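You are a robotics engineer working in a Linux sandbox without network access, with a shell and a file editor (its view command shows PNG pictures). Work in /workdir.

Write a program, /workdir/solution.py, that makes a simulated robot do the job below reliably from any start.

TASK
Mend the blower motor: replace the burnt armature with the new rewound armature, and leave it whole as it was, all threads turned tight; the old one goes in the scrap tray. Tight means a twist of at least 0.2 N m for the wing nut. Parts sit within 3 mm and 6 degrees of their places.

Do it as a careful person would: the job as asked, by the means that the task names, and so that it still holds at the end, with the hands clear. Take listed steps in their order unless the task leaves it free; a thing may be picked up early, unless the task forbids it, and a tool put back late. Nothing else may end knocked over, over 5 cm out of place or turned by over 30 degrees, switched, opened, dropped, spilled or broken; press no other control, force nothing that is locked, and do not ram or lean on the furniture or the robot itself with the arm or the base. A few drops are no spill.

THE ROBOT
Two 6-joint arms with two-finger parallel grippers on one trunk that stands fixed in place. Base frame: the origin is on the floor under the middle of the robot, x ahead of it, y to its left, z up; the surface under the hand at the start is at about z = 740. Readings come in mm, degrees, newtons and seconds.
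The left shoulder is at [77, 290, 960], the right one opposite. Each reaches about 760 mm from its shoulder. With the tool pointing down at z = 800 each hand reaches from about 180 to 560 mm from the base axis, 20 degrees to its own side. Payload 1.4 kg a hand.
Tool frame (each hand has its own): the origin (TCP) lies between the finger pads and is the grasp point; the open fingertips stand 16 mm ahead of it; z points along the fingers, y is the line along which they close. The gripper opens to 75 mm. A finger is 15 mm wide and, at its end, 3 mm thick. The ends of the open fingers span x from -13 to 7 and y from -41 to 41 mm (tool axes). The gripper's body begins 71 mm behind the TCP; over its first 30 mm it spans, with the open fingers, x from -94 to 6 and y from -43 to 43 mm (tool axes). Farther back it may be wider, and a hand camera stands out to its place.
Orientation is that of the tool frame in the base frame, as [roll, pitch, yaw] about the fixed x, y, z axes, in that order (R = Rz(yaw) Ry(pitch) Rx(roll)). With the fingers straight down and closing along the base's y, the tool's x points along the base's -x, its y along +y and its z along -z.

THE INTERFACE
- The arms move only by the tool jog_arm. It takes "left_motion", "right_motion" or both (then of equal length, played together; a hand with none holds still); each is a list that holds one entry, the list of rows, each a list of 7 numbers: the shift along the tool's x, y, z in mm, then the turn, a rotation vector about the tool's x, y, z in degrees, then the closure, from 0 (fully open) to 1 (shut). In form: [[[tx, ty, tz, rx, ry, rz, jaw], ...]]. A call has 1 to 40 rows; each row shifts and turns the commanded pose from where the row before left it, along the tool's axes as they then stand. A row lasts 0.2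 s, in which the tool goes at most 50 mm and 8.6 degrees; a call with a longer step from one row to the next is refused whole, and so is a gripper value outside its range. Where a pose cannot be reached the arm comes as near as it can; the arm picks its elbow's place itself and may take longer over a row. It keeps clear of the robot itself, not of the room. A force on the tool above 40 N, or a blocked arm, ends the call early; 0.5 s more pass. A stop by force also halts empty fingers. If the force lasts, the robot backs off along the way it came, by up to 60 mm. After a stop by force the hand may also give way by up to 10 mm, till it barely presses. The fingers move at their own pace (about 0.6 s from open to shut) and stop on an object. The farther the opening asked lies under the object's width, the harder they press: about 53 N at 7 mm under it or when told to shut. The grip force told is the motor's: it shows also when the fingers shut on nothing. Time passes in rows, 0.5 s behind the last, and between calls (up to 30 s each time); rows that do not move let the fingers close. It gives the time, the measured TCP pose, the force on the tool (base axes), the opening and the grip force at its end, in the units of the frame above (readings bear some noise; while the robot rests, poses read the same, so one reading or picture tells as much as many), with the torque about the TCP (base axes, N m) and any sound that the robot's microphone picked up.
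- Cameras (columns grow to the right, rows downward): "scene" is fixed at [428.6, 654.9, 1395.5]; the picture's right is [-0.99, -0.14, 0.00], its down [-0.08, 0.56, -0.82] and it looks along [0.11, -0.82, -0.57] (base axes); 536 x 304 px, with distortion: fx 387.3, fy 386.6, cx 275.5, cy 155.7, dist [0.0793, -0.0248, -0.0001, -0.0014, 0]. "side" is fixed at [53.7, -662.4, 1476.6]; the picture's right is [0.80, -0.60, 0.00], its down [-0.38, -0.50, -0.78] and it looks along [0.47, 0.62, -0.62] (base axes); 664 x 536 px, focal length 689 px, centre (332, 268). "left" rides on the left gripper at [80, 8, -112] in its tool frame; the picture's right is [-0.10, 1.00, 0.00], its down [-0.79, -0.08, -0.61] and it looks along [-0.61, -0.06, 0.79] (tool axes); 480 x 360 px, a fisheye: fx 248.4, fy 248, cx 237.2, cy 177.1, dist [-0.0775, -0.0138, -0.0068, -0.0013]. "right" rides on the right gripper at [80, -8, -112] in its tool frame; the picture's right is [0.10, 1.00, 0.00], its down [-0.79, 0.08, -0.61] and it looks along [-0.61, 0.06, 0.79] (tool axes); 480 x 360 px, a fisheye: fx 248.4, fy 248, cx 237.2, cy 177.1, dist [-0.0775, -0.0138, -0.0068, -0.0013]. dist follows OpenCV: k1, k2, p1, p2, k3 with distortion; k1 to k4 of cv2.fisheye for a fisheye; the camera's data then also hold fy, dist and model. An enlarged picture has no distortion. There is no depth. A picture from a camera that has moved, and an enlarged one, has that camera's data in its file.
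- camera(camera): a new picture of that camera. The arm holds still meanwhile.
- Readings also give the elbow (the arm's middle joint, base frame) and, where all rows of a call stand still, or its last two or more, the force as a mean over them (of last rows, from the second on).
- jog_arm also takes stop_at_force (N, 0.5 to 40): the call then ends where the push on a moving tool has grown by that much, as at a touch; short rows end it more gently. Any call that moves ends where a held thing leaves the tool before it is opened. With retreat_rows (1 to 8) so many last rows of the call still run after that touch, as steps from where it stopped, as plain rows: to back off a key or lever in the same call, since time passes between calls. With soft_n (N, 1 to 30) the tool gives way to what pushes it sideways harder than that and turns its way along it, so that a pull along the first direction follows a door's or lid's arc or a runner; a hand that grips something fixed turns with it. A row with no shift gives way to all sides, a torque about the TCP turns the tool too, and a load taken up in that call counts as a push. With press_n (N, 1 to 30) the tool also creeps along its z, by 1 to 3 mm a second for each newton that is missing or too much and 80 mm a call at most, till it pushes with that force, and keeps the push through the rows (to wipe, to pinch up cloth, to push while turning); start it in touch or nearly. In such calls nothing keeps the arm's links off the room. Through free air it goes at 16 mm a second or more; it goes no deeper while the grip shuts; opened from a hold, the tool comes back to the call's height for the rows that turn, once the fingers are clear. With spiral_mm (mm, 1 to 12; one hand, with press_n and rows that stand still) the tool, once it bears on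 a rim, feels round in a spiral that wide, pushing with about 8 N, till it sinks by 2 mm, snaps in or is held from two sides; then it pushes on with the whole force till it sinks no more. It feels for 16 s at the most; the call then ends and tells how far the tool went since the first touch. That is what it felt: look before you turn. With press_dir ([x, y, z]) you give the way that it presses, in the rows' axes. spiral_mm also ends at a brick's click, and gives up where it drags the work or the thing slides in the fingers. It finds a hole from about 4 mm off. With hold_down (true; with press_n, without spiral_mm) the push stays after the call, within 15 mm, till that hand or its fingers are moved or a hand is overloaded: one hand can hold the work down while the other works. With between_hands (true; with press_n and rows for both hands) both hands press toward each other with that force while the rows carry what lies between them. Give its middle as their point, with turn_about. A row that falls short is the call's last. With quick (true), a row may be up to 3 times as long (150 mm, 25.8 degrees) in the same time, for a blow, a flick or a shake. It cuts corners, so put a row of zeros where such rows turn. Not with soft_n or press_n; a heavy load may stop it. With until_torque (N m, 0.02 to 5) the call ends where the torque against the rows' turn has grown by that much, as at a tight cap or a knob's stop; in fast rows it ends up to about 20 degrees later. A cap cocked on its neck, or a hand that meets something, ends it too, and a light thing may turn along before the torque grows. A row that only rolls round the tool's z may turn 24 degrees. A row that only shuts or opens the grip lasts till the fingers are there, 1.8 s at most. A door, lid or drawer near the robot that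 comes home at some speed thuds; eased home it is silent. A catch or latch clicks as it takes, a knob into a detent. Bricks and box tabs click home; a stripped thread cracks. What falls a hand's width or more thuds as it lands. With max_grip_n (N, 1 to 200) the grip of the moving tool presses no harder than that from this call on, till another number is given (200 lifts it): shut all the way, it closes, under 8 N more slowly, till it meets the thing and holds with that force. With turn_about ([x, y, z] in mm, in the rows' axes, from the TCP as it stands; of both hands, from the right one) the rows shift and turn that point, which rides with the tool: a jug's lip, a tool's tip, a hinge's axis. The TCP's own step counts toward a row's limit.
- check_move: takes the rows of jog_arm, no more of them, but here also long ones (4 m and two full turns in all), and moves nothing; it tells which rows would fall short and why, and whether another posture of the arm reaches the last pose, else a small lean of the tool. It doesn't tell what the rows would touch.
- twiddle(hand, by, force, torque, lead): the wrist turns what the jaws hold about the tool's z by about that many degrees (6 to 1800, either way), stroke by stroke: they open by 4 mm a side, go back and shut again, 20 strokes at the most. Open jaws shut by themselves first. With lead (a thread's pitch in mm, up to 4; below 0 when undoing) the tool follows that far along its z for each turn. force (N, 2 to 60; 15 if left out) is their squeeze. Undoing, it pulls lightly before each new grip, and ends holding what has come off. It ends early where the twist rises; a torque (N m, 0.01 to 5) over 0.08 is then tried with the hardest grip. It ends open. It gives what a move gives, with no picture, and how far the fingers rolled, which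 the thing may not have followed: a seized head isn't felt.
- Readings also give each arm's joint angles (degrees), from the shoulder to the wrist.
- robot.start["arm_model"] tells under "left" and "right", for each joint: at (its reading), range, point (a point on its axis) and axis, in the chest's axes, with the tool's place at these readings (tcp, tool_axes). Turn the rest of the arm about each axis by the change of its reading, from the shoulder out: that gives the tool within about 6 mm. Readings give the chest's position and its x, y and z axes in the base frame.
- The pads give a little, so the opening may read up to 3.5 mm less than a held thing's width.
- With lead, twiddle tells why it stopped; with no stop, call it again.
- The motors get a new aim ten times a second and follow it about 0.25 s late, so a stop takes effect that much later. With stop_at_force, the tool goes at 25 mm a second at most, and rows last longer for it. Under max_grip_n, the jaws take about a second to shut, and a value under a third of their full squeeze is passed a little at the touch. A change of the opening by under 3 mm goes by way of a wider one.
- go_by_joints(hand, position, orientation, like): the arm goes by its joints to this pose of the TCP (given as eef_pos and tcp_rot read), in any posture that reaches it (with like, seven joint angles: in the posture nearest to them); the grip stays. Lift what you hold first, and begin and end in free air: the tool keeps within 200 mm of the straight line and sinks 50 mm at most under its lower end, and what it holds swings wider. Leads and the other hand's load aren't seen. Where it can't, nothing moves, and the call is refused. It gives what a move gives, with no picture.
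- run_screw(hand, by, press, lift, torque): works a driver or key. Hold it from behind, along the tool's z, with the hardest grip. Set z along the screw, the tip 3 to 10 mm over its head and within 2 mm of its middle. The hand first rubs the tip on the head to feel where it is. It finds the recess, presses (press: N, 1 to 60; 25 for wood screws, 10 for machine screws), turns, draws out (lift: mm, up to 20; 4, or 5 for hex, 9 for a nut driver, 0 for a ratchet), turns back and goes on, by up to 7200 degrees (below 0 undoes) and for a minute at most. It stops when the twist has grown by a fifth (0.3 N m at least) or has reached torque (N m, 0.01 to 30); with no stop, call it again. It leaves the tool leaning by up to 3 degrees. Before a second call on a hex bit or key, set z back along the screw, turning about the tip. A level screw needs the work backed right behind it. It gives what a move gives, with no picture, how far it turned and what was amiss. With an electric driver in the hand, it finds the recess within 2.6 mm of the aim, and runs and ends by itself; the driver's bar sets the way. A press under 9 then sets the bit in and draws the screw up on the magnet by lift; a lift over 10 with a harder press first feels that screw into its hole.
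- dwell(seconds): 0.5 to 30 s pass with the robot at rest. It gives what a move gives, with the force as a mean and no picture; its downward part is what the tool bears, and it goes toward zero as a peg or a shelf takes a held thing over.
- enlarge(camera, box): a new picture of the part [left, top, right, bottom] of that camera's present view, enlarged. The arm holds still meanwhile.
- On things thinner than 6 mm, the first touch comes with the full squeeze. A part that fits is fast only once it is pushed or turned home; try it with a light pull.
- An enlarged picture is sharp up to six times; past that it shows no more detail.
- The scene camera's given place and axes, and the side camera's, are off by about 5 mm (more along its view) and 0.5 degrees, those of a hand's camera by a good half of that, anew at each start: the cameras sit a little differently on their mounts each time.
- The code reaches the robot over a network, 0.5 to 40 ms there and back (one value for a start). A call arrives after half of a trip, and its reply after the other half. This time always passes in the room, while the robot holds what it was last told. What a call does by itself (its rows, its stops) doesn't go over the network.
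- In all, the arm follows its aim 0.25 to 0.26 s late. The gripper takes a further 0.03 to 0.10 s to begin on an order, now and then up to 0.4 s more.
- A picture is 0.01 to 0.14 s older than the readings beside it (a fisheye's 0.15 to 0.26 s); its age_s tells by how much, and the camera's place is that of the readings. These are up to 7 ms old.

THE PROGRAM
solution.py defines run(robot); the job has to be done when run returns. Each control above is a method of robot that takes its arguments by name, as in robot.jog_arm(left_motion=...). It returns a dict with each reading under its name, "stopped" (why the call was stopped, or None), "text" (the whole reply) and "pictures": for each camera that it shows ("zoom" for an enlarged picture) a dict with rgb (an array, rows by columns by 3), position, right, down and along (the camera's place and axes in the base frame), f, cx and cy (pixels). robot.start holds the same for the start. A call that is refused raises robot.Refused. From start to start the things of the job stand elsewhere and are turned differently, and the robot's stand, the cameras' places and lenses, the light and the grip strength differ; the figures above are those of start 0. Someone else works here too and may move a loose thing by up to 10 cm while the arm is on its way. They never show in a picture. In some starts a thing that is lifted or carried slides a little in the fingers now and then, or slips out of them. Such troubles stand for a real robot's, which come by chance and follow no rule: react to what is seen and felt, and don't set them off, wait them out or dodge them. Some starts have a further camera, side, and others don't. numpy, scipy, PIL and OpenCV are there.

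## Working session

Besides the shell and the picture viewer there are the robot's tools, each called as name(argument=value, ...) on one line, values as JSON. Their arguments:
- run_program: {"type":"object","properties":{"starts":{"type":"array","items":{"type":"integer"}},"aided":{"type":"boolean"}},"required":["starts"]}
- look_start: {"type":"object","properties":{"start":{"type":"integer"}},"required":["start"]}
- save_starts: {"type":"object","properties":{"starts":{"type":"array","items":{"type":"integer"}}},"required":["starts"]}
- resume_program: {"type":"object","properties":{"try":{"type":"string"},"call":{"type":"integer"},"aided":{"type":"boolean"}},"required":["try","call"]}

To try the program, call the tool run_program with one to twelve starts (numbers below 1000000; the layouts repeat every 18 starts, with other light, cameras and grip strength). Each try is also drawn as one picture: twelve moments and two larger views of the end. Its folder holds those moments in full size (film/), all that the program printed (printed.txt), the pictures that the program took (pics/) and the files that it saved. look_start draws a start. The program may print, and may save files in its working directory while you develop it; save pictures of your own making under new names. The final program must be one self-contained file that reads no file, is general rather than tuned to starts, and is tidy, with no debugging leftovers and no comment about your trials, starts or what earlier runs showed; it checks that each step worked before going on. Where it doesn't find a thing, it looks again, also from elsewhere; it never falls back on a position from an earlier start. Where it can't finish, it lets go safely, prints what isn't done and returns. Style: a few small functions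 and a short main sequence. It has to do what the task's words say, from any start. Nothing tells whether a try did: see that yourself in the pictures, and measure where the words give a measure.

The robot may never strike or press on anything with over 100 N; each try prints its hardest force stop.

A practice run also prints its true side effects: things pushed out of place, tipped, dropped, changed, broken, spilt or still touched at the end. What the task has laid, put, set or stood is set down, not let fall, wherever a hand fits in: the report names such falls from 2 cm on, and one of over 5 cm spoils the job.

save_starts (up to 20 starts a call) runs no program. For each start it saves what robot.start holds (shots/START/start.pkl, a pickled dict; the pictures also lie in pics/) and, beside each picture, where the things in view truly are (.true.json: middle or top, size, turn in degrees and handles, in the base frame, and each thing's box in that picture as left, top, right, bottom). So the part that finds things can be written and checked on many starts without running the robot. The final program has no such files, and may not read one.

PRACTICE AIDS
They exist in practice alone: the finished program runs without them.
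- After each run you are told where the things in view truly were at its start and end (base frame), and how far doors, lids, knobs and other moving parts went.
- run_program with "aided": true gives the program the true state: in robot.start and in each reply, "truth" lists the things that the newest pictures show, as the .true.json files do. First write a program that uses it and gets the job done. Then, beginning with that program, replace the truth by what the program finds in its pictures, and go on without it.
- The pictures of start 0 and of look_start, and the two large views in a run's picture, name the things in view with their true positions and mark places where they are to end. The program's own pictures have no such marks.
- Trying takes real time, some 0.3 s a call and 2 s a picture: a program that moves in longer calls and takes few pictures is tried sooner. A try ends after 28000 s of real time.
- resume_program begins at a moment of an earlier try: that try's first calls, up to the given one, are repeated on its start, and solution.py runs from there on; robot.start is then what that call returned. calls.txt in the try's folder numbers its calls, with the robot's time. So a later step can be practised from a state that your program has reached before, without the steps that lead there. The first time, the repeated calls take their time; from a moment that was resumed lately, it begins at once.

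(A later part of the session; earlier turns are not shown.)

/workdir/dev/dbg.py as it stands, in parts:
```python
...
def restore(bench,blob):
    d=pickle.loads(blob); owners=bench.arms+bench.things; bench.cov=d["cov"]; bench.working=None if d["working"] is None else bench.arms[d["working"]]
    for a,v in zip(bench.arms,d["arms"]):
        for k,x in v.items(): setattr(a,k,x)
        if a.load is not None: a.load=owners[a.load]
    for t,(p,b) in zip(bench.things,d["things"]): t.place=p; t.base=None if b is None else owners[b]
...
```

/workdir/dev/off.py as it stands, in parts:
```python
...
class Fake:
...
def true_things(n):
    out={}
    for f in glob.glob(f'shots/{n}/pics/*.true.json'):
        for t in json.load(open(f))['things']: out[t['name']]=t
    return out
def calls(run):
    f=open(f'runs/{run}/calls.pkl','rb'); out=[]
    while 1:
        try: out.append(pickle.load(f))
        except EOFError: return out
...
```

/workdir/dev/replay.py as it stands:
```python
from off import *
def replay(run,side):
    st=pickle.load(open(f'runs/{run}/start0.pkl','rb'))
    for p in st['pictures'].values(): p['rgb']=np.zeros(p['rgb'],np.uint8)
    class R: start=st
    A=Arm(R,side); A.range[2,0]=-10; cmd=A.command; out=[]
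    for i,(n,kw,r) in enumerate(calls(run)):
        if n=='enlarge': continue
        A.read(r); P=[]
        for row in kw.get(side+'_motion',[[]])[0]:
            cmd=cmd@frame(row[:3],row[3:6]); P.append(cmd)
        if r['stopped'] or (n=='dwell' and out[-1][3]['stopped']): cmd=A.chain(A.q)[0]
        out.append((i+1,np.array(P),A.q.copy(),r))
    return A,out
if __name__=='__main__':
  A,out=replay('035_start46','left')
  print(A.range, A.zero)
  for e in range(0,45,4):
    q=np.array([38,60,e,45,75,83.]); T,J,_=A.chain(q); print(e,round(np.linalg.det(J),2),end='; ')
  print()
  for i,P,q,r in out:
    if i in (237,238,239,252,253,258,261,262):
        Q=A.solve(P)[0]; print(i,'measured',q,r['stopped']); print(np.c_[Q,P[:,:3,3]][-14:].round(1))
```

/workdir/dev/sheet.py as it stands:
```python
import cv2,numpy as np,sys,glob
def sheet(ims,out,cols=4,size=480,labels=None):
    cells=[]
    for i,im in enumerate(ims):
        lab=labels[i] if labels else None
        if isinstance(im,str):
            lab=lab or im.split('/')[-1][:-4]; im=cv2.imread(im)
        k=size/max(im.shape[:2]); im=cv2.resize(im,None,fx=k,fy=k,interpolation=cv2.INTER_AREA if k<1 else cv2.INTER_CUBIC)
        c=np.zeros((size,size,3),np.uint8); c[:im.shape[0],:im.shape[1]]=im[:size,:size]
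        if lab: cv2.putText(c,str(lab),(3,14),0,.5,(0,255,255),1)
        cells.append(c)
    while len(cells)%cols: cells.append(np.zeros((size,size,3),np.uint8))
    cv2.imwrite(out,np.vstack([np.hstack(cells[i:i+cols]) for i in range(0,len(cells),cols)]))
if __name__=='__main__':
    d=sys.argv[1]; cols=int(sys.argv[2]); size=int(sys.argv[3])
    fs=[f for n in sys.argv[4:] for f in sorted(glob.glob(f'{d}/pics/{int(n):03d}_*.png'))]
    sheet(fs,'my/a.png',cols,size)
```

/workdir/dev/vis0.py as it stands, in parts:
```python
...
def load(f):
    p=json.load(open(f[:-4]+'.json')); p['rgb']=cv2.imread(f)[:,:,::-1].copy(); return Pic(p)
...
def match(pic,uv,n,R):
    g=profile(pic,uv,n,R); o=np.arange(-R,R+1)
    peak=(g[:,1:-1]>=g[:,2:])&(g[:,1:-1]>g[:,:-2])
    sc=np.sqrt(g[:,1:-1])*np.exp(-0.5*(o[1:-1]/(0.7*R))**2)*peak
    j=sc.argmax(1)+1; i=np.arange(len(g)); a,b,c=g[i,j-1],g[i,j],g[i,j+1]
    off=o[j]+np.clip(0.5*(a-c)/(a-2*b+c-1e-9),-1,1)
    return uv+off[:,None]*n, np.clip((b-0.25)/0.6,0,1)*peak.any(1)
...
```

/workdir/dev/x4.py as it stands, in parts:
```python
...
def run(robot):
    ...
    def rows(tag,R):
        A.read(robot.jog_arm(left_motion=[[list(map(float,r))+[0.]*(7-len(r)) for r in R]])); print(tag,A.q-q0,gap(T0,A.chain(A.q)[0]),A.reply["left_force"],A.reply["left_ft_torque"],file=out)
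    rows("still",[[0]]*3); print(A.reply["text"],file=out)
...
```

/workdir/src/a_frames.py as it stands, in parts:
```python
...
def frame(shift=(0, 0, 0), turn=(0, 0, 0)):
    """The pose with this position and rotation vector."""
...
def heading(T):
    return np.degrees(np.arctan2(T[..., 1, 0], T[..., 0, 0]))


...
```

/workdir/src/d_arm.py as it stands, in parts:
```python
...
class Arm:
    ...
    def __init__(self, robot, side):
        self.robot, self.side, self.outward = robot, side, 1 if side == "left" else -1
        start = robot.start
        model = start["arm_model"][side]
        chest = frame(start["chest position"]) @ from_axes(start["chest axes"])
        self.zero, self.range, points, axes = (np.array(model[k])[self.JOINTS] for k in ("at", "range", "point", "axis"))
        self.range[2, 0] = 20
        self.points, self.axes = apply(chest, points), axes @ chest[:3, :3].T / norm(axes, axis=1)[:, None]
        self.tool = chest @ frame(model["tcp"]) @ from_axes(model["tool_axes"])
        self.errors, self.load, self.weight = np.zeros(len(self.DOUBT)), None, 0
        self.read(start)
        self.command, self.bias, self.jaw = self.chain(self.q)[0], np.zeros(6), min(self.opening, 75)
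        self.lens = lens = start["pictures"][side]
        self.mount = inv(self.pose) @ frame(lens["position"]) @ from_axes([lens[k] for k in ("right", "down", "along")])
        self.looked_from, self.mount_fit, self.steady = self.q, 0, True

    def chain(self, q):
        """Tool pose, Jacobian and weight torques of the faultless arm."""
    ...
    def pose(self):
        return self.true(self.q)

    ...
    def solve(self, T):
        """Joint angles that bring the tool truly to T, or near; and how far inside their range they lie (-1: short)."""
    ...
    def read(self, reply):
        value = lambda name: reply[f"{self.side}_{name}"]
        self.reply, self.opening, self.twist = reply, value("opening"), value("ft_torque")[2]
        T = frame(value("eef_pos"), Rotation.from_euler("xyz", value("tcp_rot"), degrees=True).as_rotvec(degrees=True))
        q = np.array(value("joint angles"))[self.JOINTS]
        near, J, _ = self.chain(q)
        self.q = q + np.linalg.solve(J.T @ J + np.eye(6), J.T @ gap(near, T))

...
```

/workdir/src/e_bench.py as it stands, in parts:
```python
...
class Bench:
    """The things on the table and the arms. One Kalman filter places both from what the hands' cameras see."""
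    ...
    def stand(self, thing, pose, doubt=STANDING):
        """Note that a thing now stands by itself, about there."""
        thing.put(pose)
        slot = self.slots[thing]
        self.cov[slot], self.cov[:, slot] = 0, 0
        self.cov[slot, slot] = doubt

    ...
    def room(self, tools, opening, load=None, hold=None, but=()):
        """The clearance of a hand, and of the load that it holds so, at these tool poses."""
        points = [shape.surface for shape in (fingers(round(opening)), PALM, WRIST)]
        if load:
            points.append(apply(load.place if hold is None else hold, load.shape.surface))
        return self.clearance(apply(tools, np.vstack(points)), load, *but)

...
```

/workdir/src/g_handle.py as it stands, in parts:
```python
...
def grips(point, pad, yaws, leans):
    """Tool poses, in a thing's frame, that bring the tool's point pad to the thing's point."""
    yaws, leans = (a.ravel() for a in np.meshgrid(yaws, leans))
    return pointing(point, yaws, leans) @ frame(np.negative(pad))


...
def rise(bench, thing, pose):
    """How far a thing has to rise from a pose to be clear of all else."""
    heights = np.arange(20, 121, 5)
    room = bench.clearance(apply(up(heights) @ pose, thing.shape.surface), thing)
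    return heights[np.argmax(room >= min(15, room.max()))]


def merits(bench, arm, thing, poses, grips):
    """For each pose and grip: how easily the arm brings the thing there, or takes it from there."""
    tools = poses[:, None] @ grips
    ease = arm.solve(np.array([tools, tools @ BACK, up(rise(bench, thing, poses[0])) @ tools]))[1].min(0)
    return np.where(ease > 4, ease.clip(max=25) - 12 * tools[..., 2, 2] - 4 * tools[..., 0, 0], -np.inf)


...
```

resume_program(try="035_start46", call=237)

```text
start 46: the program ran to its end; ended at 501 s after 13 calls; force stops 0; side effects: bl old is still touched; picture: runs/037_start46/film.png
truly, at the start (base frame, mm): rewound armature middle [425.0, 126.0, 796.0], turned -35.0 degrees; brush bridge middle [497.0, 220.0, 831.0], turned -90.0 degrees; wing nut middle [497.0, 266.0, 848.0], turned -90.0 degrees; wing nut middle [497.0, 174.0, 848.0], turned -90.0 degrees; burnt armature middle [497.0, 220.0, 806.0], turned -90.0 degrees; scrap top [515.0, -200.0, 744.0], turned -90.0 degrees; scrap tray middle [515.0, -200.0, 755.0], turned -90.0 degrees
truly, at the end (base frame, mm): rewound armature middle [425.0, 126.0, 796.0], turned -35.0 degrees; brush bridge middle [405.0, 386.0, 756.0], turned -90.0 degrees; wing nut middle [346.0, 308.0, 749.0], turned -76.0 degrees; wing nut middle [388.0, 268.0, 749.0], turned -91.0 degrees; burnt armature middle [498.0, -180.0, 897.0], turned -43.0 degrees; scrap top [515.0, -200.0, 744.0], turned -90.0 degrees; scrap tray middle [515.0, -200.0, 755.0], turned -90.0 degrees
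every row is in reach
all 489.9 [515.8, -165.9, 951.3] [38.1, 63.5, 0.0, 29.8, 46.0, 75.1, 83.6] [-20.3, 15.4, -14.1]  ["left joints allow a turn about the tool's z of: [0.0, -30.0]"]
dwell 490.9 [515.8, -166.7, 951.7] [38.2, 63.4, 0.0, 30.0, 45.8, 75.1, 83.6] [-18.2, 13.0, -12.5]  []
dwell 491.9 [515.8, -166.7, 951.9] [38.2, 63.4, 0.0, 30.0, 45.8, 75.1, 83.6] [-16.0, 11.8, -13.2]  []
dwell 493.0 [515.9, -166.7, 952.0] [38.2, 63.4, 0.0, 30.0, 45.8, 75.1, 83.6] [-17.5, 13.9, -13.5]  []
dwell 494.0 [515.9, -166.7, 952.2] [38.2, 63.3, 0.0, 30.0, 45.7, 75.1, 83.6] [-17.4, 14.2, -13.0]  []
dwell 495.1 [515.8, -166.5, 952.2] [38.2, 63.3, 0.0, 30.0, 45.7, 75.1, 83.6] [-17.7, 13.9, -13.2]  []
dwell 496.1 [515.8, -166.5, 952.3] [38.2, 63.3, 0.0, 30.0, 45.7, 75.1, 83.6] [-17.5, 13.8, -13.0]  []
dwell 497.1 [515.8, -166.6, 952.5] [38.2, 63.3, 0.0, 30.0, 45.7, 75.1, 83.6] [-17.7, 13.6, -13.4]  []
dwell 498.2 [515.8, -166.6, 952.6] [38.2, 63.3, 0.0, 30.0, 45.7, 75.1, 83.6] [-16.6, 14.0, -13.6]  []
still 499.1 [515.8, -166.8, 952.9] [38.2, 63.3, 0.0, 30.0, 45.7, 75.1, 83.6] [-17.5, 12.9, -13.5]  ["left joints allow a turn about the tool's z of: [0.0, -30.0]"]
still 500.0 [515.8, -166.8, 953.0] [38.2, 63.3, 0.0, 30.0, 45.7, 75.1, 83.6] [-17.6, 13.4, -11.9]  ["left joints allow a turn about the tool's z of: [0.0, -30.0]"]
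still 501.0 [515.8, -166.8, 953.2] [38.2, 63.3, 0.0, 30.0, 45.7, 75.1, 83.6] [-17.5, 13.1, -12.6]  ["left joints allow a turn about the tool's z of: [0.0, -30.0]"]
```

View /workdir/runs/037_start46/film.png

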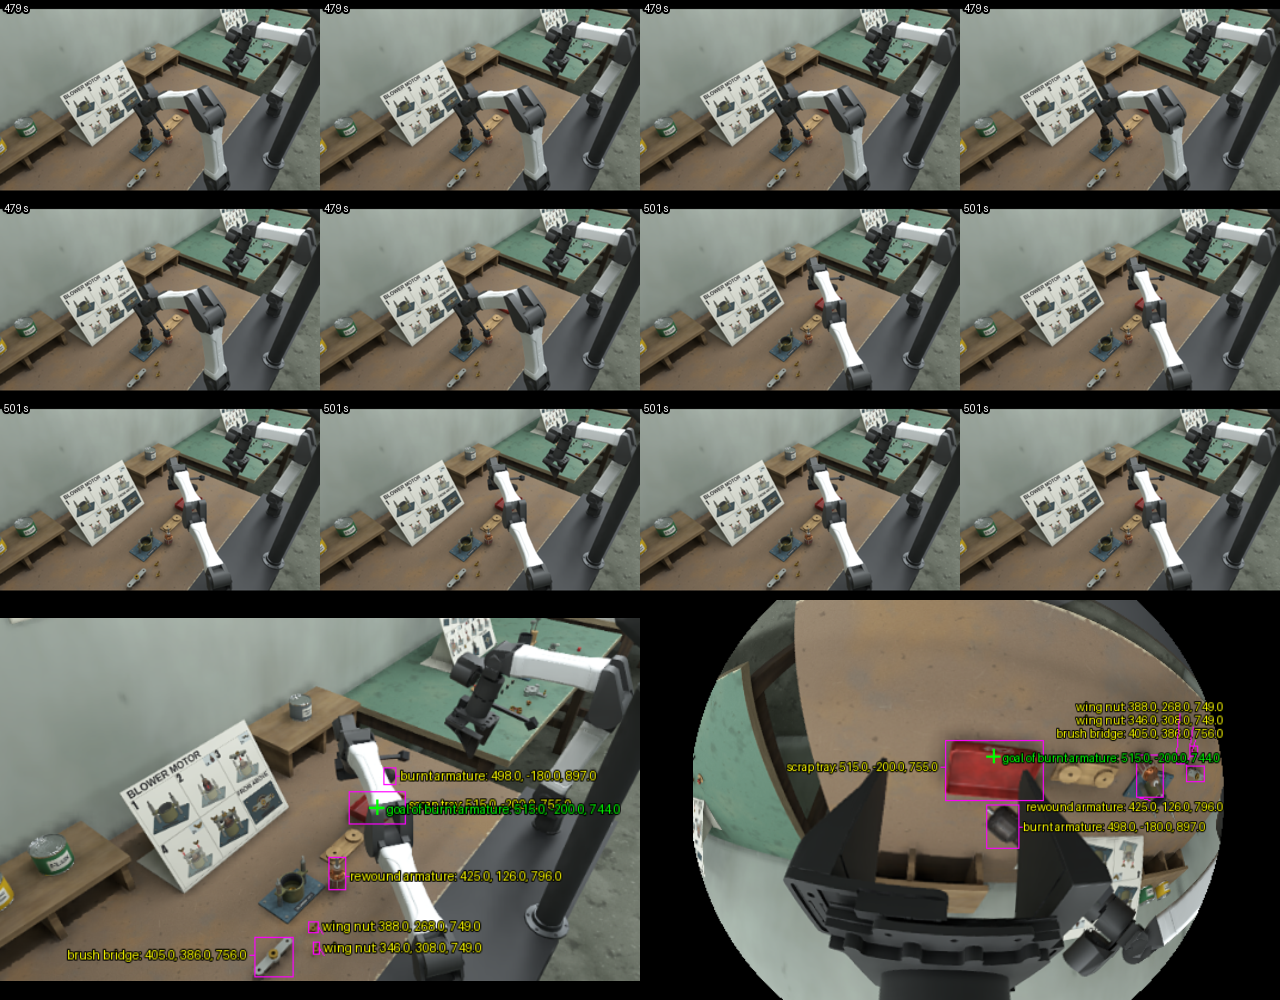

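```bash
cd /workdir; export PYTHONPATH=$PYTHONPATH:dev; cat > /tmp/a.py <<'E'
from replay import *
A,out=replay('035_start46','left')
A.range[2,0]=15
for i,P,q,r in out:
    if i in (234,237,238,239,240,242,252,253,258,259,261,262,263,265):
        T,J,_=A.chain(q); w=np.r_[np.array(r['left_force'])/1000,np.radians(r['left_ft_torque'])]*180/np.pi
        tau=J.T@w
        print(i,'q',q.round(1),'tau',tau, 'aim',(q-tau/A.STIFFNESS).round(1), 'cmd', A.solve(P[-1])[0].round(1) if len(P) else '')
E
python3 /tmp/a.py
```

```text
234 q [ 13.2  10.8 112.3  11.9  98.1   8.5] tau [-0.02  2.23  1.73  0.52 -0.09  0.02] aim [ 13.2   9.2 111.    8.9  98.6   8.3] cmd [ 12.9   9.  111.6   8.9  98.2   8.5]
237 q [ 13.1   8.6 101.3  24.8  98.2   8.6] tau [ 0.48  2.01  1.96  0.72 -0.26  0.11] aim [12.8  7.1 99.9 20.7 99.7  7.9] cmd [ 13.    6.5 100.7  21.6  98.3   8.4]
238 q [38.2 63.6 29.8 46.  75.1 83.9] tau [ 2.73 10.09  9.63  7.01 -0.43 -1.43] aim [36.2 56.4 22.9  5.9 77.6 92.1] cmd [38.3 57.5 27.4 39.1 72.4 84.7]
239 q [38.2 66.3 32.5 49.9 77.6 83.3] tau [-0.51  2.55  1.   -0.23  0.65 -0.  ] aim [38.6 64.5 31.8 51.2 73.9 83.3] cmd [38.4 63.8 48.  17.4 72.  84.5]
240 q [38.2 67.5 31.3 49.9 77.6 83.3] tau [-0.93  1.81 -0.13 -1.35  0.82  0.2 ] aim [38.9 66.2 31.4 57.6 72.9 82.1] cmd 
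242 q [38.3 55.4 29.2 52.1 77.9 83.1] tau [ 0.49  3.06  2.97  2.23  0.06 -0.55] aim [37.9 53.3 27.1 39.3 77.5 86.2] cmd [38.7 66.7 16.  60.6 78.  83.5]
252 q [38.3 59.3 28.8 43.  74.7 83.3] tau [ 0.46  3.66  3.25  2.22  0.05 -0.55] aim [38.  56.7 26.5 30.3 74.4 86.4] cmd [38.7 68.3 16.  49.3 74.6 83.4]
253 q [38.4 66.6 48.6 21.3 74.4 83.4] tau [-0.29  2.11  0.3  -0.44  0.76  0.01] aim [38.6 65.1 48.3 23.8 70.  83.4] cmd [38.2 65.8 51.1 19.8 73.9 83. ]
258 q [38.3 60.3 30.5 45.7 76.6 82.4] tau [ 0.14  1.15  0.68  0.22  0.2  -0.07] aim [38.2 59.5 30.  44.4 75.4 82.8] cmd [38.8 67.9 16.  49.6 74.6 83.3]
259 q [38.3 60.3 30.6 45.6 76.6 82.4] tau [-0.27  1.69  0.79  0.04  0.43 -0.06] aim [38.5 59.1 30.  45.4 74.2 82.7] cmd 
261 q [38.3 61.9 28.  49.7 76.7 82.3] tau [ 2.09  8.02  8.26  6.61 -0.43 -1.37] aim [36.8 56.1 22.1 11.9 79.1 90.1] cmd [38.4 63.3 20.1 51.9 76.7 82.4]
262 q [38.2 64.3 30.6 56.  79.7 79.4] tau [-0.38  0.99 -0.15 -0.87  0.45  0.11] aim [38.5 63.6 30.7 61.  77.1 78.8] cmd [33.3 29.4 62.1 77.3 99.  32.8]
263 q [38.2 66.  30.9 55.5 79.7 79.4] tau [-0.77  1.37 -0.44 -1.55  0.65  0.23] aim [38.7 65.1 31.2 64.3 76.  78. ] cmd 
265 q [38.3 56.1 27.3 58.5 80.3 79.3] tau [ 0.06  1.86  0.22 -1.01  0.4   0.1 ] aim [38.3 54.7 27.1 64.3 78.  78.7] cmd [38.7 64.5 16.  65.4 80.1 79.6]
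```

```bash
cd /workdir; export PYTHONPATH=$PYTHONPATH:dev; cat >> dev/off.py <<'E'
def revive(run,name):
    st=pickle.load(open(f'runs/{run}/start0.pkl','rb'))
    for p in st['pictures'].values(): p['rgb']=np.zeros(p['rgb'],np.uint8)
    class R: start=st
    b=Bench(R); blob=open(f'runs/{run}/{name}.pkl','rb').read(); restore(b,blob)
    r=[c[2] for c in calls(run)[:pickle.loads(blob)['calls']] if c[0]!='enlarge'][-1]
    for a in b.arms: a.read(r)
    return b
E
cat > /tmp/a.py <<'E'
from off import *
b=revive('035_start39','trouble327')
for t in b.things: print(t.name,t.pose[:3,3],heading(t.pose))
nut=b.nuts[0]; arm=b.arms[0]
for lean in (5,10,20,30,-10):
  grip=grips((0, 0, TIP_Z), TIP_PAD, [90], [lean])
  starts=nut.pose@HANDLING[NUT].alike
  tools=starts[:,None]@grip
  print(lean,rise(b,nut,starts[0]),arm.solve(np.array([tools,tools@BACK,up(20)@tools]))[0][:,:,0].reshape(3,-1), merits(b,arm,nut,starts,grip).T)
  way_in = frame(np.outer(np.linspace(0, 1, 4), BACK[:3, 3]))
  print([b.room(s@grip[0]@way_in,48,but=[nut]) for s in starts])
E
python3 /tmp/a.py
```

```text
motor [443.46 178.68 740.8 ] 0.636400690771642
scrap tray [ 468.24 -242.64  739.84] 0.7620494738982023
rest [445.07 -41.95 740.06] 0.8193124798663152
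new armature [443.92 178.75 750.85] 0.5308231994435223
burnt armature [ 458.54 -278.08  767.1 ] 159.4471960680534
brush bridge [443.62 179.4  831.13] 0.3790442596721526
wing nut [335.91 228.26 740.2 ] 103.40149024062816
wing nut [293.78 189.33 740.2 ] 103.76214848380054
5 20 [[  19.38   22.52  134.09   28.98   86.97 -117.     12.93   28.38  124.35   23.5    91.73   29.25]
 [  18.97   14.93  130.38   40.33   87.03 -117.     13.24   20.58  122.61   33.08   91.75   29.56]
 [  19.38   18.66  133.02   33.92   86.98 -117.     12.93   25.01  123.38   27.85   91.73   29.25]] [[ -inf 40.83]]
[array([ 6.02, 20.96, 35.54, 40.  ]), array([-0.34, -0.26, 10.09, 17.2 ])]
10 20 [[  17.81   25.06  129.28   35.64   84.6  -117.     14.23   25.22  129.43   17.16   94.11   30.27]
 [  17.08   18.73  124.77   46.57   84.74 -117.     14.92   16.42  128.39   27.09   94.21   30.96]
 [  17.82   21.48  128.23   40.28   84.6  -117.     14.23   21.62  128.4    21.8    94.11   30.27]] [[ -inf 40.65]]
[array([-0.  , 14.78, 26.24, 40.  ]), array([ 4.5 ,  7.01, 14.9 , 24.19])]
20 20 [[  15.1    31.29  119.16   48.72   80.53 -117.     17.24   20.08  139.16    4.01   99.48   32.1 ]
 [  13.89   27.3   112.97   59.09   80.94 -117.     18.94    9.17  139.45   14.99   99.98   33.76]
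 [  15.1    28.13  118.22   52.83   80.54 -117.     17.24   15.86  138.09    9.32   99.48   32.1 ]] [[ -inf 39.93]]
[array([-3.56,  1.21, 15.33, 28.02]), array([ 4.36, 18.45, 27.57, 27.86])]
30 20 [[  12.88   38.71  108.39   61.7    77.29 -117.     20.84   17.17  148.2   -10.3   105.73   33.51]
 [  11.39   36.9   100.31   71.87   78.01 -117.     23.97    4.03  149.75    2.23  107.05   36.48]
 [  12.88   35.83  107.64   65.35   77.29 -117.     20.84   12.    147.22   -4.13  105.73   33.51]] [[ -inf 38.75]]
[array([-5.05, -2.8 , 10.19, 16.51]), array([ 3.62, 16.6 , 24.52, 22.83])]
-10 20 [[  24.92   18.18  147.3     7.94   95.61 -117.      9.74   39.57  108.28   42.12   85.67   25.86]
 [  26.06    6.33  145.98   21.28   95.74 -117.      9.26   34.65  104.14   51.23   85.75   25.39]
 [  24.92   13.08  146.37   13.99   95.61 -117.      9.74   36.65  107.6    45.73   85.67   25.86]] [[ -inf 40.65]]
[array([ 6.04, 20.81, 32.13, 35.13]), array([-5.66, -4.39, -3.53, -3.99])]
```

```bash
cd /workdir; cat > dev/slides.py <<'E'
import glob,re,sys,numpy as np
for f in sorted(glob.glob(f'runs/{sys.argv[1]}*/log.txt')):
    out=[]; prev=''
    for l in open(f):
        m=re.match(r'refine ([a-z ]+) \[(.*?)\] ([0-9.]+) place \[(.*?)\]',l)
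        if m:
            s=np.array(m[2].split(),float); p=np.array(m[4].split(),float)
            held=abs(p[3:5]).max()>60
            if held and (np.linalg.norm(s[:3])>2.2 or (np.linalg.norm(s[3:])>3.5)): out.append(f"{m[1][:5]} {s.round(1).tolist()} {m[3]} after {' '.join(prev.split()[:3])}")
        if l.startswith(('#','travel')): prev=l
    print(f.split('/')[1],*out,sep='\n    ')
E
python3 dev/slides.py 035; python3 dev/slides.py 032
```

```text
035_start39
    new a [-0.2, -0.0, -5.3, -0.2, 0.2, 0.1] 0.66 after travel left [442.13
    brush [-0.1, -0.0, -4.7, 0.0, 0.0, -0.3] 0.78 after travel left [444.27
035_start40
    wing  [-1.3, -0.6, 2.6, 0.3, -1.2, -0.2] 0.81 after #194 321s pull
035_start42
    brush [-0.6, -0.0, -4.0, 0.2, -0.8, -0.2] 0.87 after travel left [347.56
035_start46
    burnt [-0.3, -2.0, -1.6, 8.1, -8.4, 9.1] 0.86 after travel left [
035_start49
035_start52
032_start11
032_start2
    wing  [-1.3, -1.4, 3.0, 0.5, -0.9, -0.1] 0.83 after #165 260s lifted
    burnt [2.7, 1.6, -0.4, -0.0, 0.9, 0.3] 0.65 after #321 568s lifted
032_start5
032_start7
    wing  [-1.9, -2.3, 5.1, 1.0, 0.3, 0.5] 0.81 after #98 189s lifted
    wing  [0.4, -1.3, 1.9, 1.2, -0.6, 0.3] 0.82 after #172 336s lifted
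032_start8
    wing  [2.7, -0.4, 2.2, 1.3, -1.2, -0.8] 0.77 after #83 160s lifted
    wing  [1.7, -0.6, 2.5, 1.2, -0.6, -0.4] 0.72 after #161 313s lifted
032_start9
```

```bash
cd /workdir; export PYTHONPATH=$PYTHONPATH:dev; ls runs/034_start34 | tr '\n' ' '; cat runs/034_start34/printed.txt; grep -h wrench runs/03[25]*/log.txt | sort | uniq -c; python3 -c "
from sheet import *
sheet(sorted(glob.glob('runs/034_start34/v*miss.jpg'))[-5:],'my/a.png',3,420)"
```

```text
calls.pkl calls.txt film film.png fits.pkl log.txt pics printed.txt solution.py start0.pkl trouble24.pkl trouble39.pkl trouble54.pkl v001_wide_motor.jpg v002_miss.jpg v003_spot.jpg v004_spot.jpg v005_wide_scrap_tray.jpg v006_spot.jpg v007_wide_rest.jpg v008_spot.jpg v009_wide_new_armature.jpg v010_spot.jpg v011_miss.jpg v012_wide_new_armature.jpg v013_spot.jpg v014_miss.jpg v015_wide_new_armature.jpg v016_spot.jpg v017_miss.jpg v018_wide_new_armature.jpg v019_spot.jpg v020_refine.jpg v021_refine.jpg v022_refine.jpg v023_refine.jpg Trouble: the new armature is not where it was.
Trouble: the new armature is not where it was.
Trouble: the new armature is not where it was.
      1 wrench left 10 180 -25.0 5
      1 wrench left 10 180 -25.0 6
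      1 wrench left 10 180 -30.0 7
      1 wrench left 10 180 -30.0 8
      4 wrench left 10 180 -30.0 9
      1 wrench left 10 90 -185.0 20
      1 wrench left 10 90 175.0 20
      1 wrench left 15 90 -20.0 19
      1 wrench left 20 90 -20.0 20
      2 wrench left 20 90 -25.0 20
      1 wrench left 20 90 -30.0 20
      3 wrench left 20 90 -35.0 20
      3 wrench left 5 180 -10.0 20
      1 wrench left 5 180 -15.0 12
      4 wrench left 5 180 -15.0 20
      1 wrench left 5 180 -20.0 12
      1 wrench left 5 180 -20.0 19
      1 wrench left 5 180 -25.0 14
      5 wrench left 5 180 -25.0 19
      1 wrench left 5 180 -25.0 20
      1 wrench left 5 180 -25.0 9
      1 wrench left 5 180 -30.0 14
      3 wrench left 5 180 -30.0 9
      1 wrench left 5 180 -35.0 11
      1 wrench left 5 180 -35.0 12
      1 wrench left 5 180 -5.0 17
      1 wrench left 5 180 -5.0 18
      2 wrench left 5 180 -5.0 20
      4 wrench left 5 180 0.0 20
      1 wrench left 5 180 10.0 19
      2 wrench left 5 180 145.0 6
      1 wrench left 5 180 5.0 19
```

View /workdir/my/a.png

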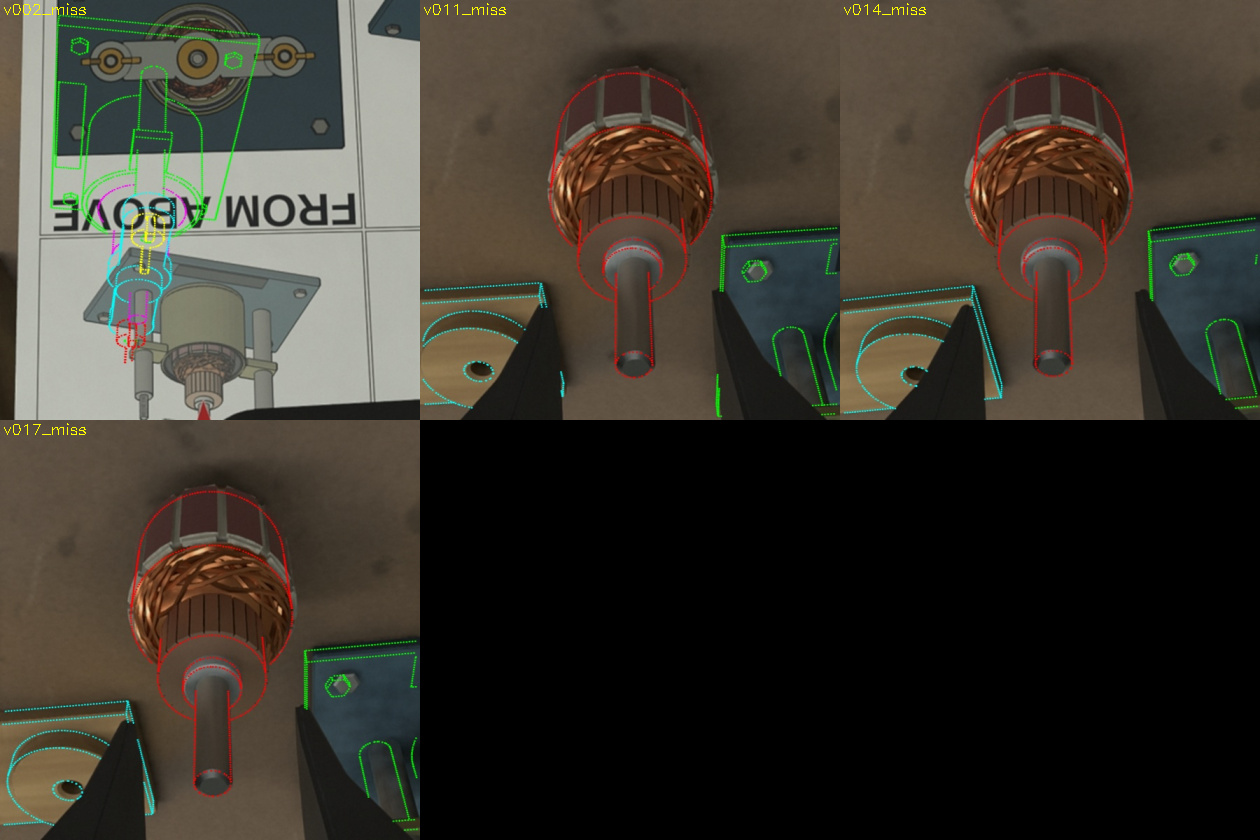

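```bash
cd /workdir; export PYTHONPATH=$PYTHONPATH:dev; cat dev/dry.py; sed -i 's/self.range\[2, 0\] = 20/self.range[2, 0] = 34  # with a straighter elbow, friction reads as a large force/' src/d_arm.py; cat > /tmp/a.py <<'E'
from off import *
note=lambda *a:None
hub=grips((0,0,4),(0,0,5),[y+d for y in (0,180) for d in (-15,0,15)],np.arange(-20,31,5))
for n in (0,1,3,5,7,8,10,11):
    b=Bench(Fake(n)); t=true_things(n); M=frame((*t['brush bridge']['centre'][:2],TABLE))
    b.stand(b.motor,M)
    for x in b.nuts: x.put(NOWHERE)
    G=grips((0,0,4),(0,0,5),[y+d for y in (90,270) for d in (-15,0,15)],np.arange(-20,31,5))
    for arm in b.arms:
        m=merits(b,arm,b.bridge,b.bridge.pose[None],G)[0]
        i=m.argmax(); T=b.bridge.pose@G[i]
        print(n,M[:2,3],arm.side,np.isfinite(m).sum(),round(m[i],1),'yaw',[75,90,105,255,270,285][i%6],'lean',-20+5*(i//6),arm.solve(T)[0].round(),b.room(T,45,but=[b.bridge]).round(1))
E
python3 /tmp/a.py
```

```text
"""Kinematic dry run: python dev/dry.py main.py layouts..."""
import sys
exec(open('dev/off.py').read())
exec(compile(open(sys.argv[1]).read(),sys.argv[1],'exec'))
VERB=os.environ.get('V','plan,wrench').split(',')
def say(*a):
    if 'all' in VERB or str(a[0]).strip() in VERB: print('   ',*a)
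note=say
def snap(*a,**k): pass
def dump(*a,**k): pass
def state(A,tag="",T=None): say("state",tag,A.pose[:3,3],A.q.round())
Spy=lambda r:r
def fit(picture,shape,pose,others,cov,pivot): return np.zeros(6),.9,np.diag([100.]*6)
class P: eye=None
class Reply(dict): pass
def look(s,points,margin=0):
    p=P(); p.eye=s.pose@s.mount; N['pics']+=1; return p
Arm.look=look
def follow(s,path,jaw=None,free=True,relax=True,**o):
    b=BENCH[0]; N['calls']+=1; N['rows']+=len(path)+4.5
    held=[t for t in b.things if t.place is not None and norm(t.middle-s.pose[:3,3])<45 and s.opening<35 and not s.load]
    q=path[-1]
    if s.load and s.load.base is s and not relax and o=={}: q=s.trace(up(6)@s.true(q))
    s.twist=.5 if o.get("quick") is False else 0
    s.q=q
    if jaw is not None: s.grip(jaw)
def send(s,c,jaw=None,**o):
    N['calls']+=1; N['rows']+=4
    if jaw is None: return
    s.jaw=s.opening=jaw
    if jaw==0:
        ds=np.linspace(35,0,141)
        for t in BENCH[0].others():
            pts=apply(inv(t.pose)@s.pose,np.array([[(x,d,z) for x in (-4,0,4) for z in (0,4,8,12,15)] for d in ds]))
            hit=t.shape.distance(pts).min(1)<=0
            if hit.any(): s.opening=max(s.opening,2*ds[hit.argmax()]-.8)
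Arm.follow=follow; Arm.send=send
BENCH=[None]; init=Bench.__init__
def binit(s,r): init(s,r); BENCH[0]=s
Bench.__init__=binit
def spot(bench,arm,thing):
    t=TRUE[0]; M=frame((*t["brush bridge"]["centre"][:2],TABLE)); c=t["rewound armature"]["centre"]
    bench.stand(thing,{"motor":M,"rest":M@frame((-2,-220,0)),"scrap tray":M@frame((18,-420,0)),"new armature":frame((c[0],c[1],c[2]-56)),
      "burnt armature":M@frame((18,-420,0))@resting(ARMATURE,tilted(90)[0],4)}[thing.name])
TRUE=[0]
def spot_in_motor(*a): pass
def in_view(*a): return True
import traceback
for n in map(int,sys.argv[2:]):
    r=Fake(n); r.start['truth']=list(true_things(n).values()); TRUE[0]=true_things(n); N=dict(pics=0,calls=0,rows=0); t0=time.time(); print(n)
    try: run(r)
    except Exception as e: print('  FAILED',repr(e),[(f.name,f.lineno) for f in traceback.extract_tb(e.__traceback__)][1:])
    print('   ',N,round(time.time()-t0),'s')
0 [497.  70.] left 21 36.8 yaw 285 lean 25 [ 25.  45.  73.  45.  71. -47.] 8.6
0 [497.  70.] right 0 -inf yaw 75 lean -20 [ 45. 103.  35.  87. 100. -28.] 8.7
1 [547. 220.] left 17 33.8 yaw 285 lean 30 [  4.  48.  69.  52.  62. -68.] 8.6
1 [547. 220.] right 0 -inf yaw 75 lean -20 [ 51. 115.  35.  87.  98. -19.] 8.7
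3 [447. 170.] left 52 37.8 yaw 285 lean 10 [ 20.  35.  89.  49.  82. -54.] 9.1
3 [447. 170.] right 0 -inf yaw 75 lean -20 [ 54. 107.  35.  87.  97. -19.] 8.7
5 [497. 170.] left 48 37.2 yaw 285 lean 20 [ 15.  41.  80.  49.  73. -59.] 8.8
5 [497. 170.] right 0 -inf yaw 75 lean -20 [ 51. 110.  35.  87.  98. -21.] 8.7
7 [497. 120.] left 34 37.2 yaw 285 lean 20 [ 21.  44.  75.  49.  74. -53.] 8.8
7 [497. 120.] right 0 -inf yaw 75 lean -20 [ 48. 106.  35.  87.  99. -24.] 8.7
8 [497. 270.] left 60 36.8 yaw 285 lean 25 [ -0.  38.  86.  50.  66. -74.] 8.6
8 [497. 270.] right 0 -inf yaw 75 lean -20 [ 56. 115.  35.  87.  96. -14.] 8.7
10 [497. 220.] left 56 37.2 yaw 285 lean 20 [  8.  39.  83.  50.  72. -65.] 8.8
10 [497. 220.] right 0 -inf yaw 75 lean -20 [ 53. 113.  35.  87.  97. -17.] 8.7
11 [447. 270.] left 63 37.8 yaw 285 lean 10 [  6.  31.  96.  49.  81. -68.] 9.1
11 [447. 270.] right 0 -inf yaw 75 lean -20 [ 58. 114.  35.  87.  95. -12.] 8.7
```

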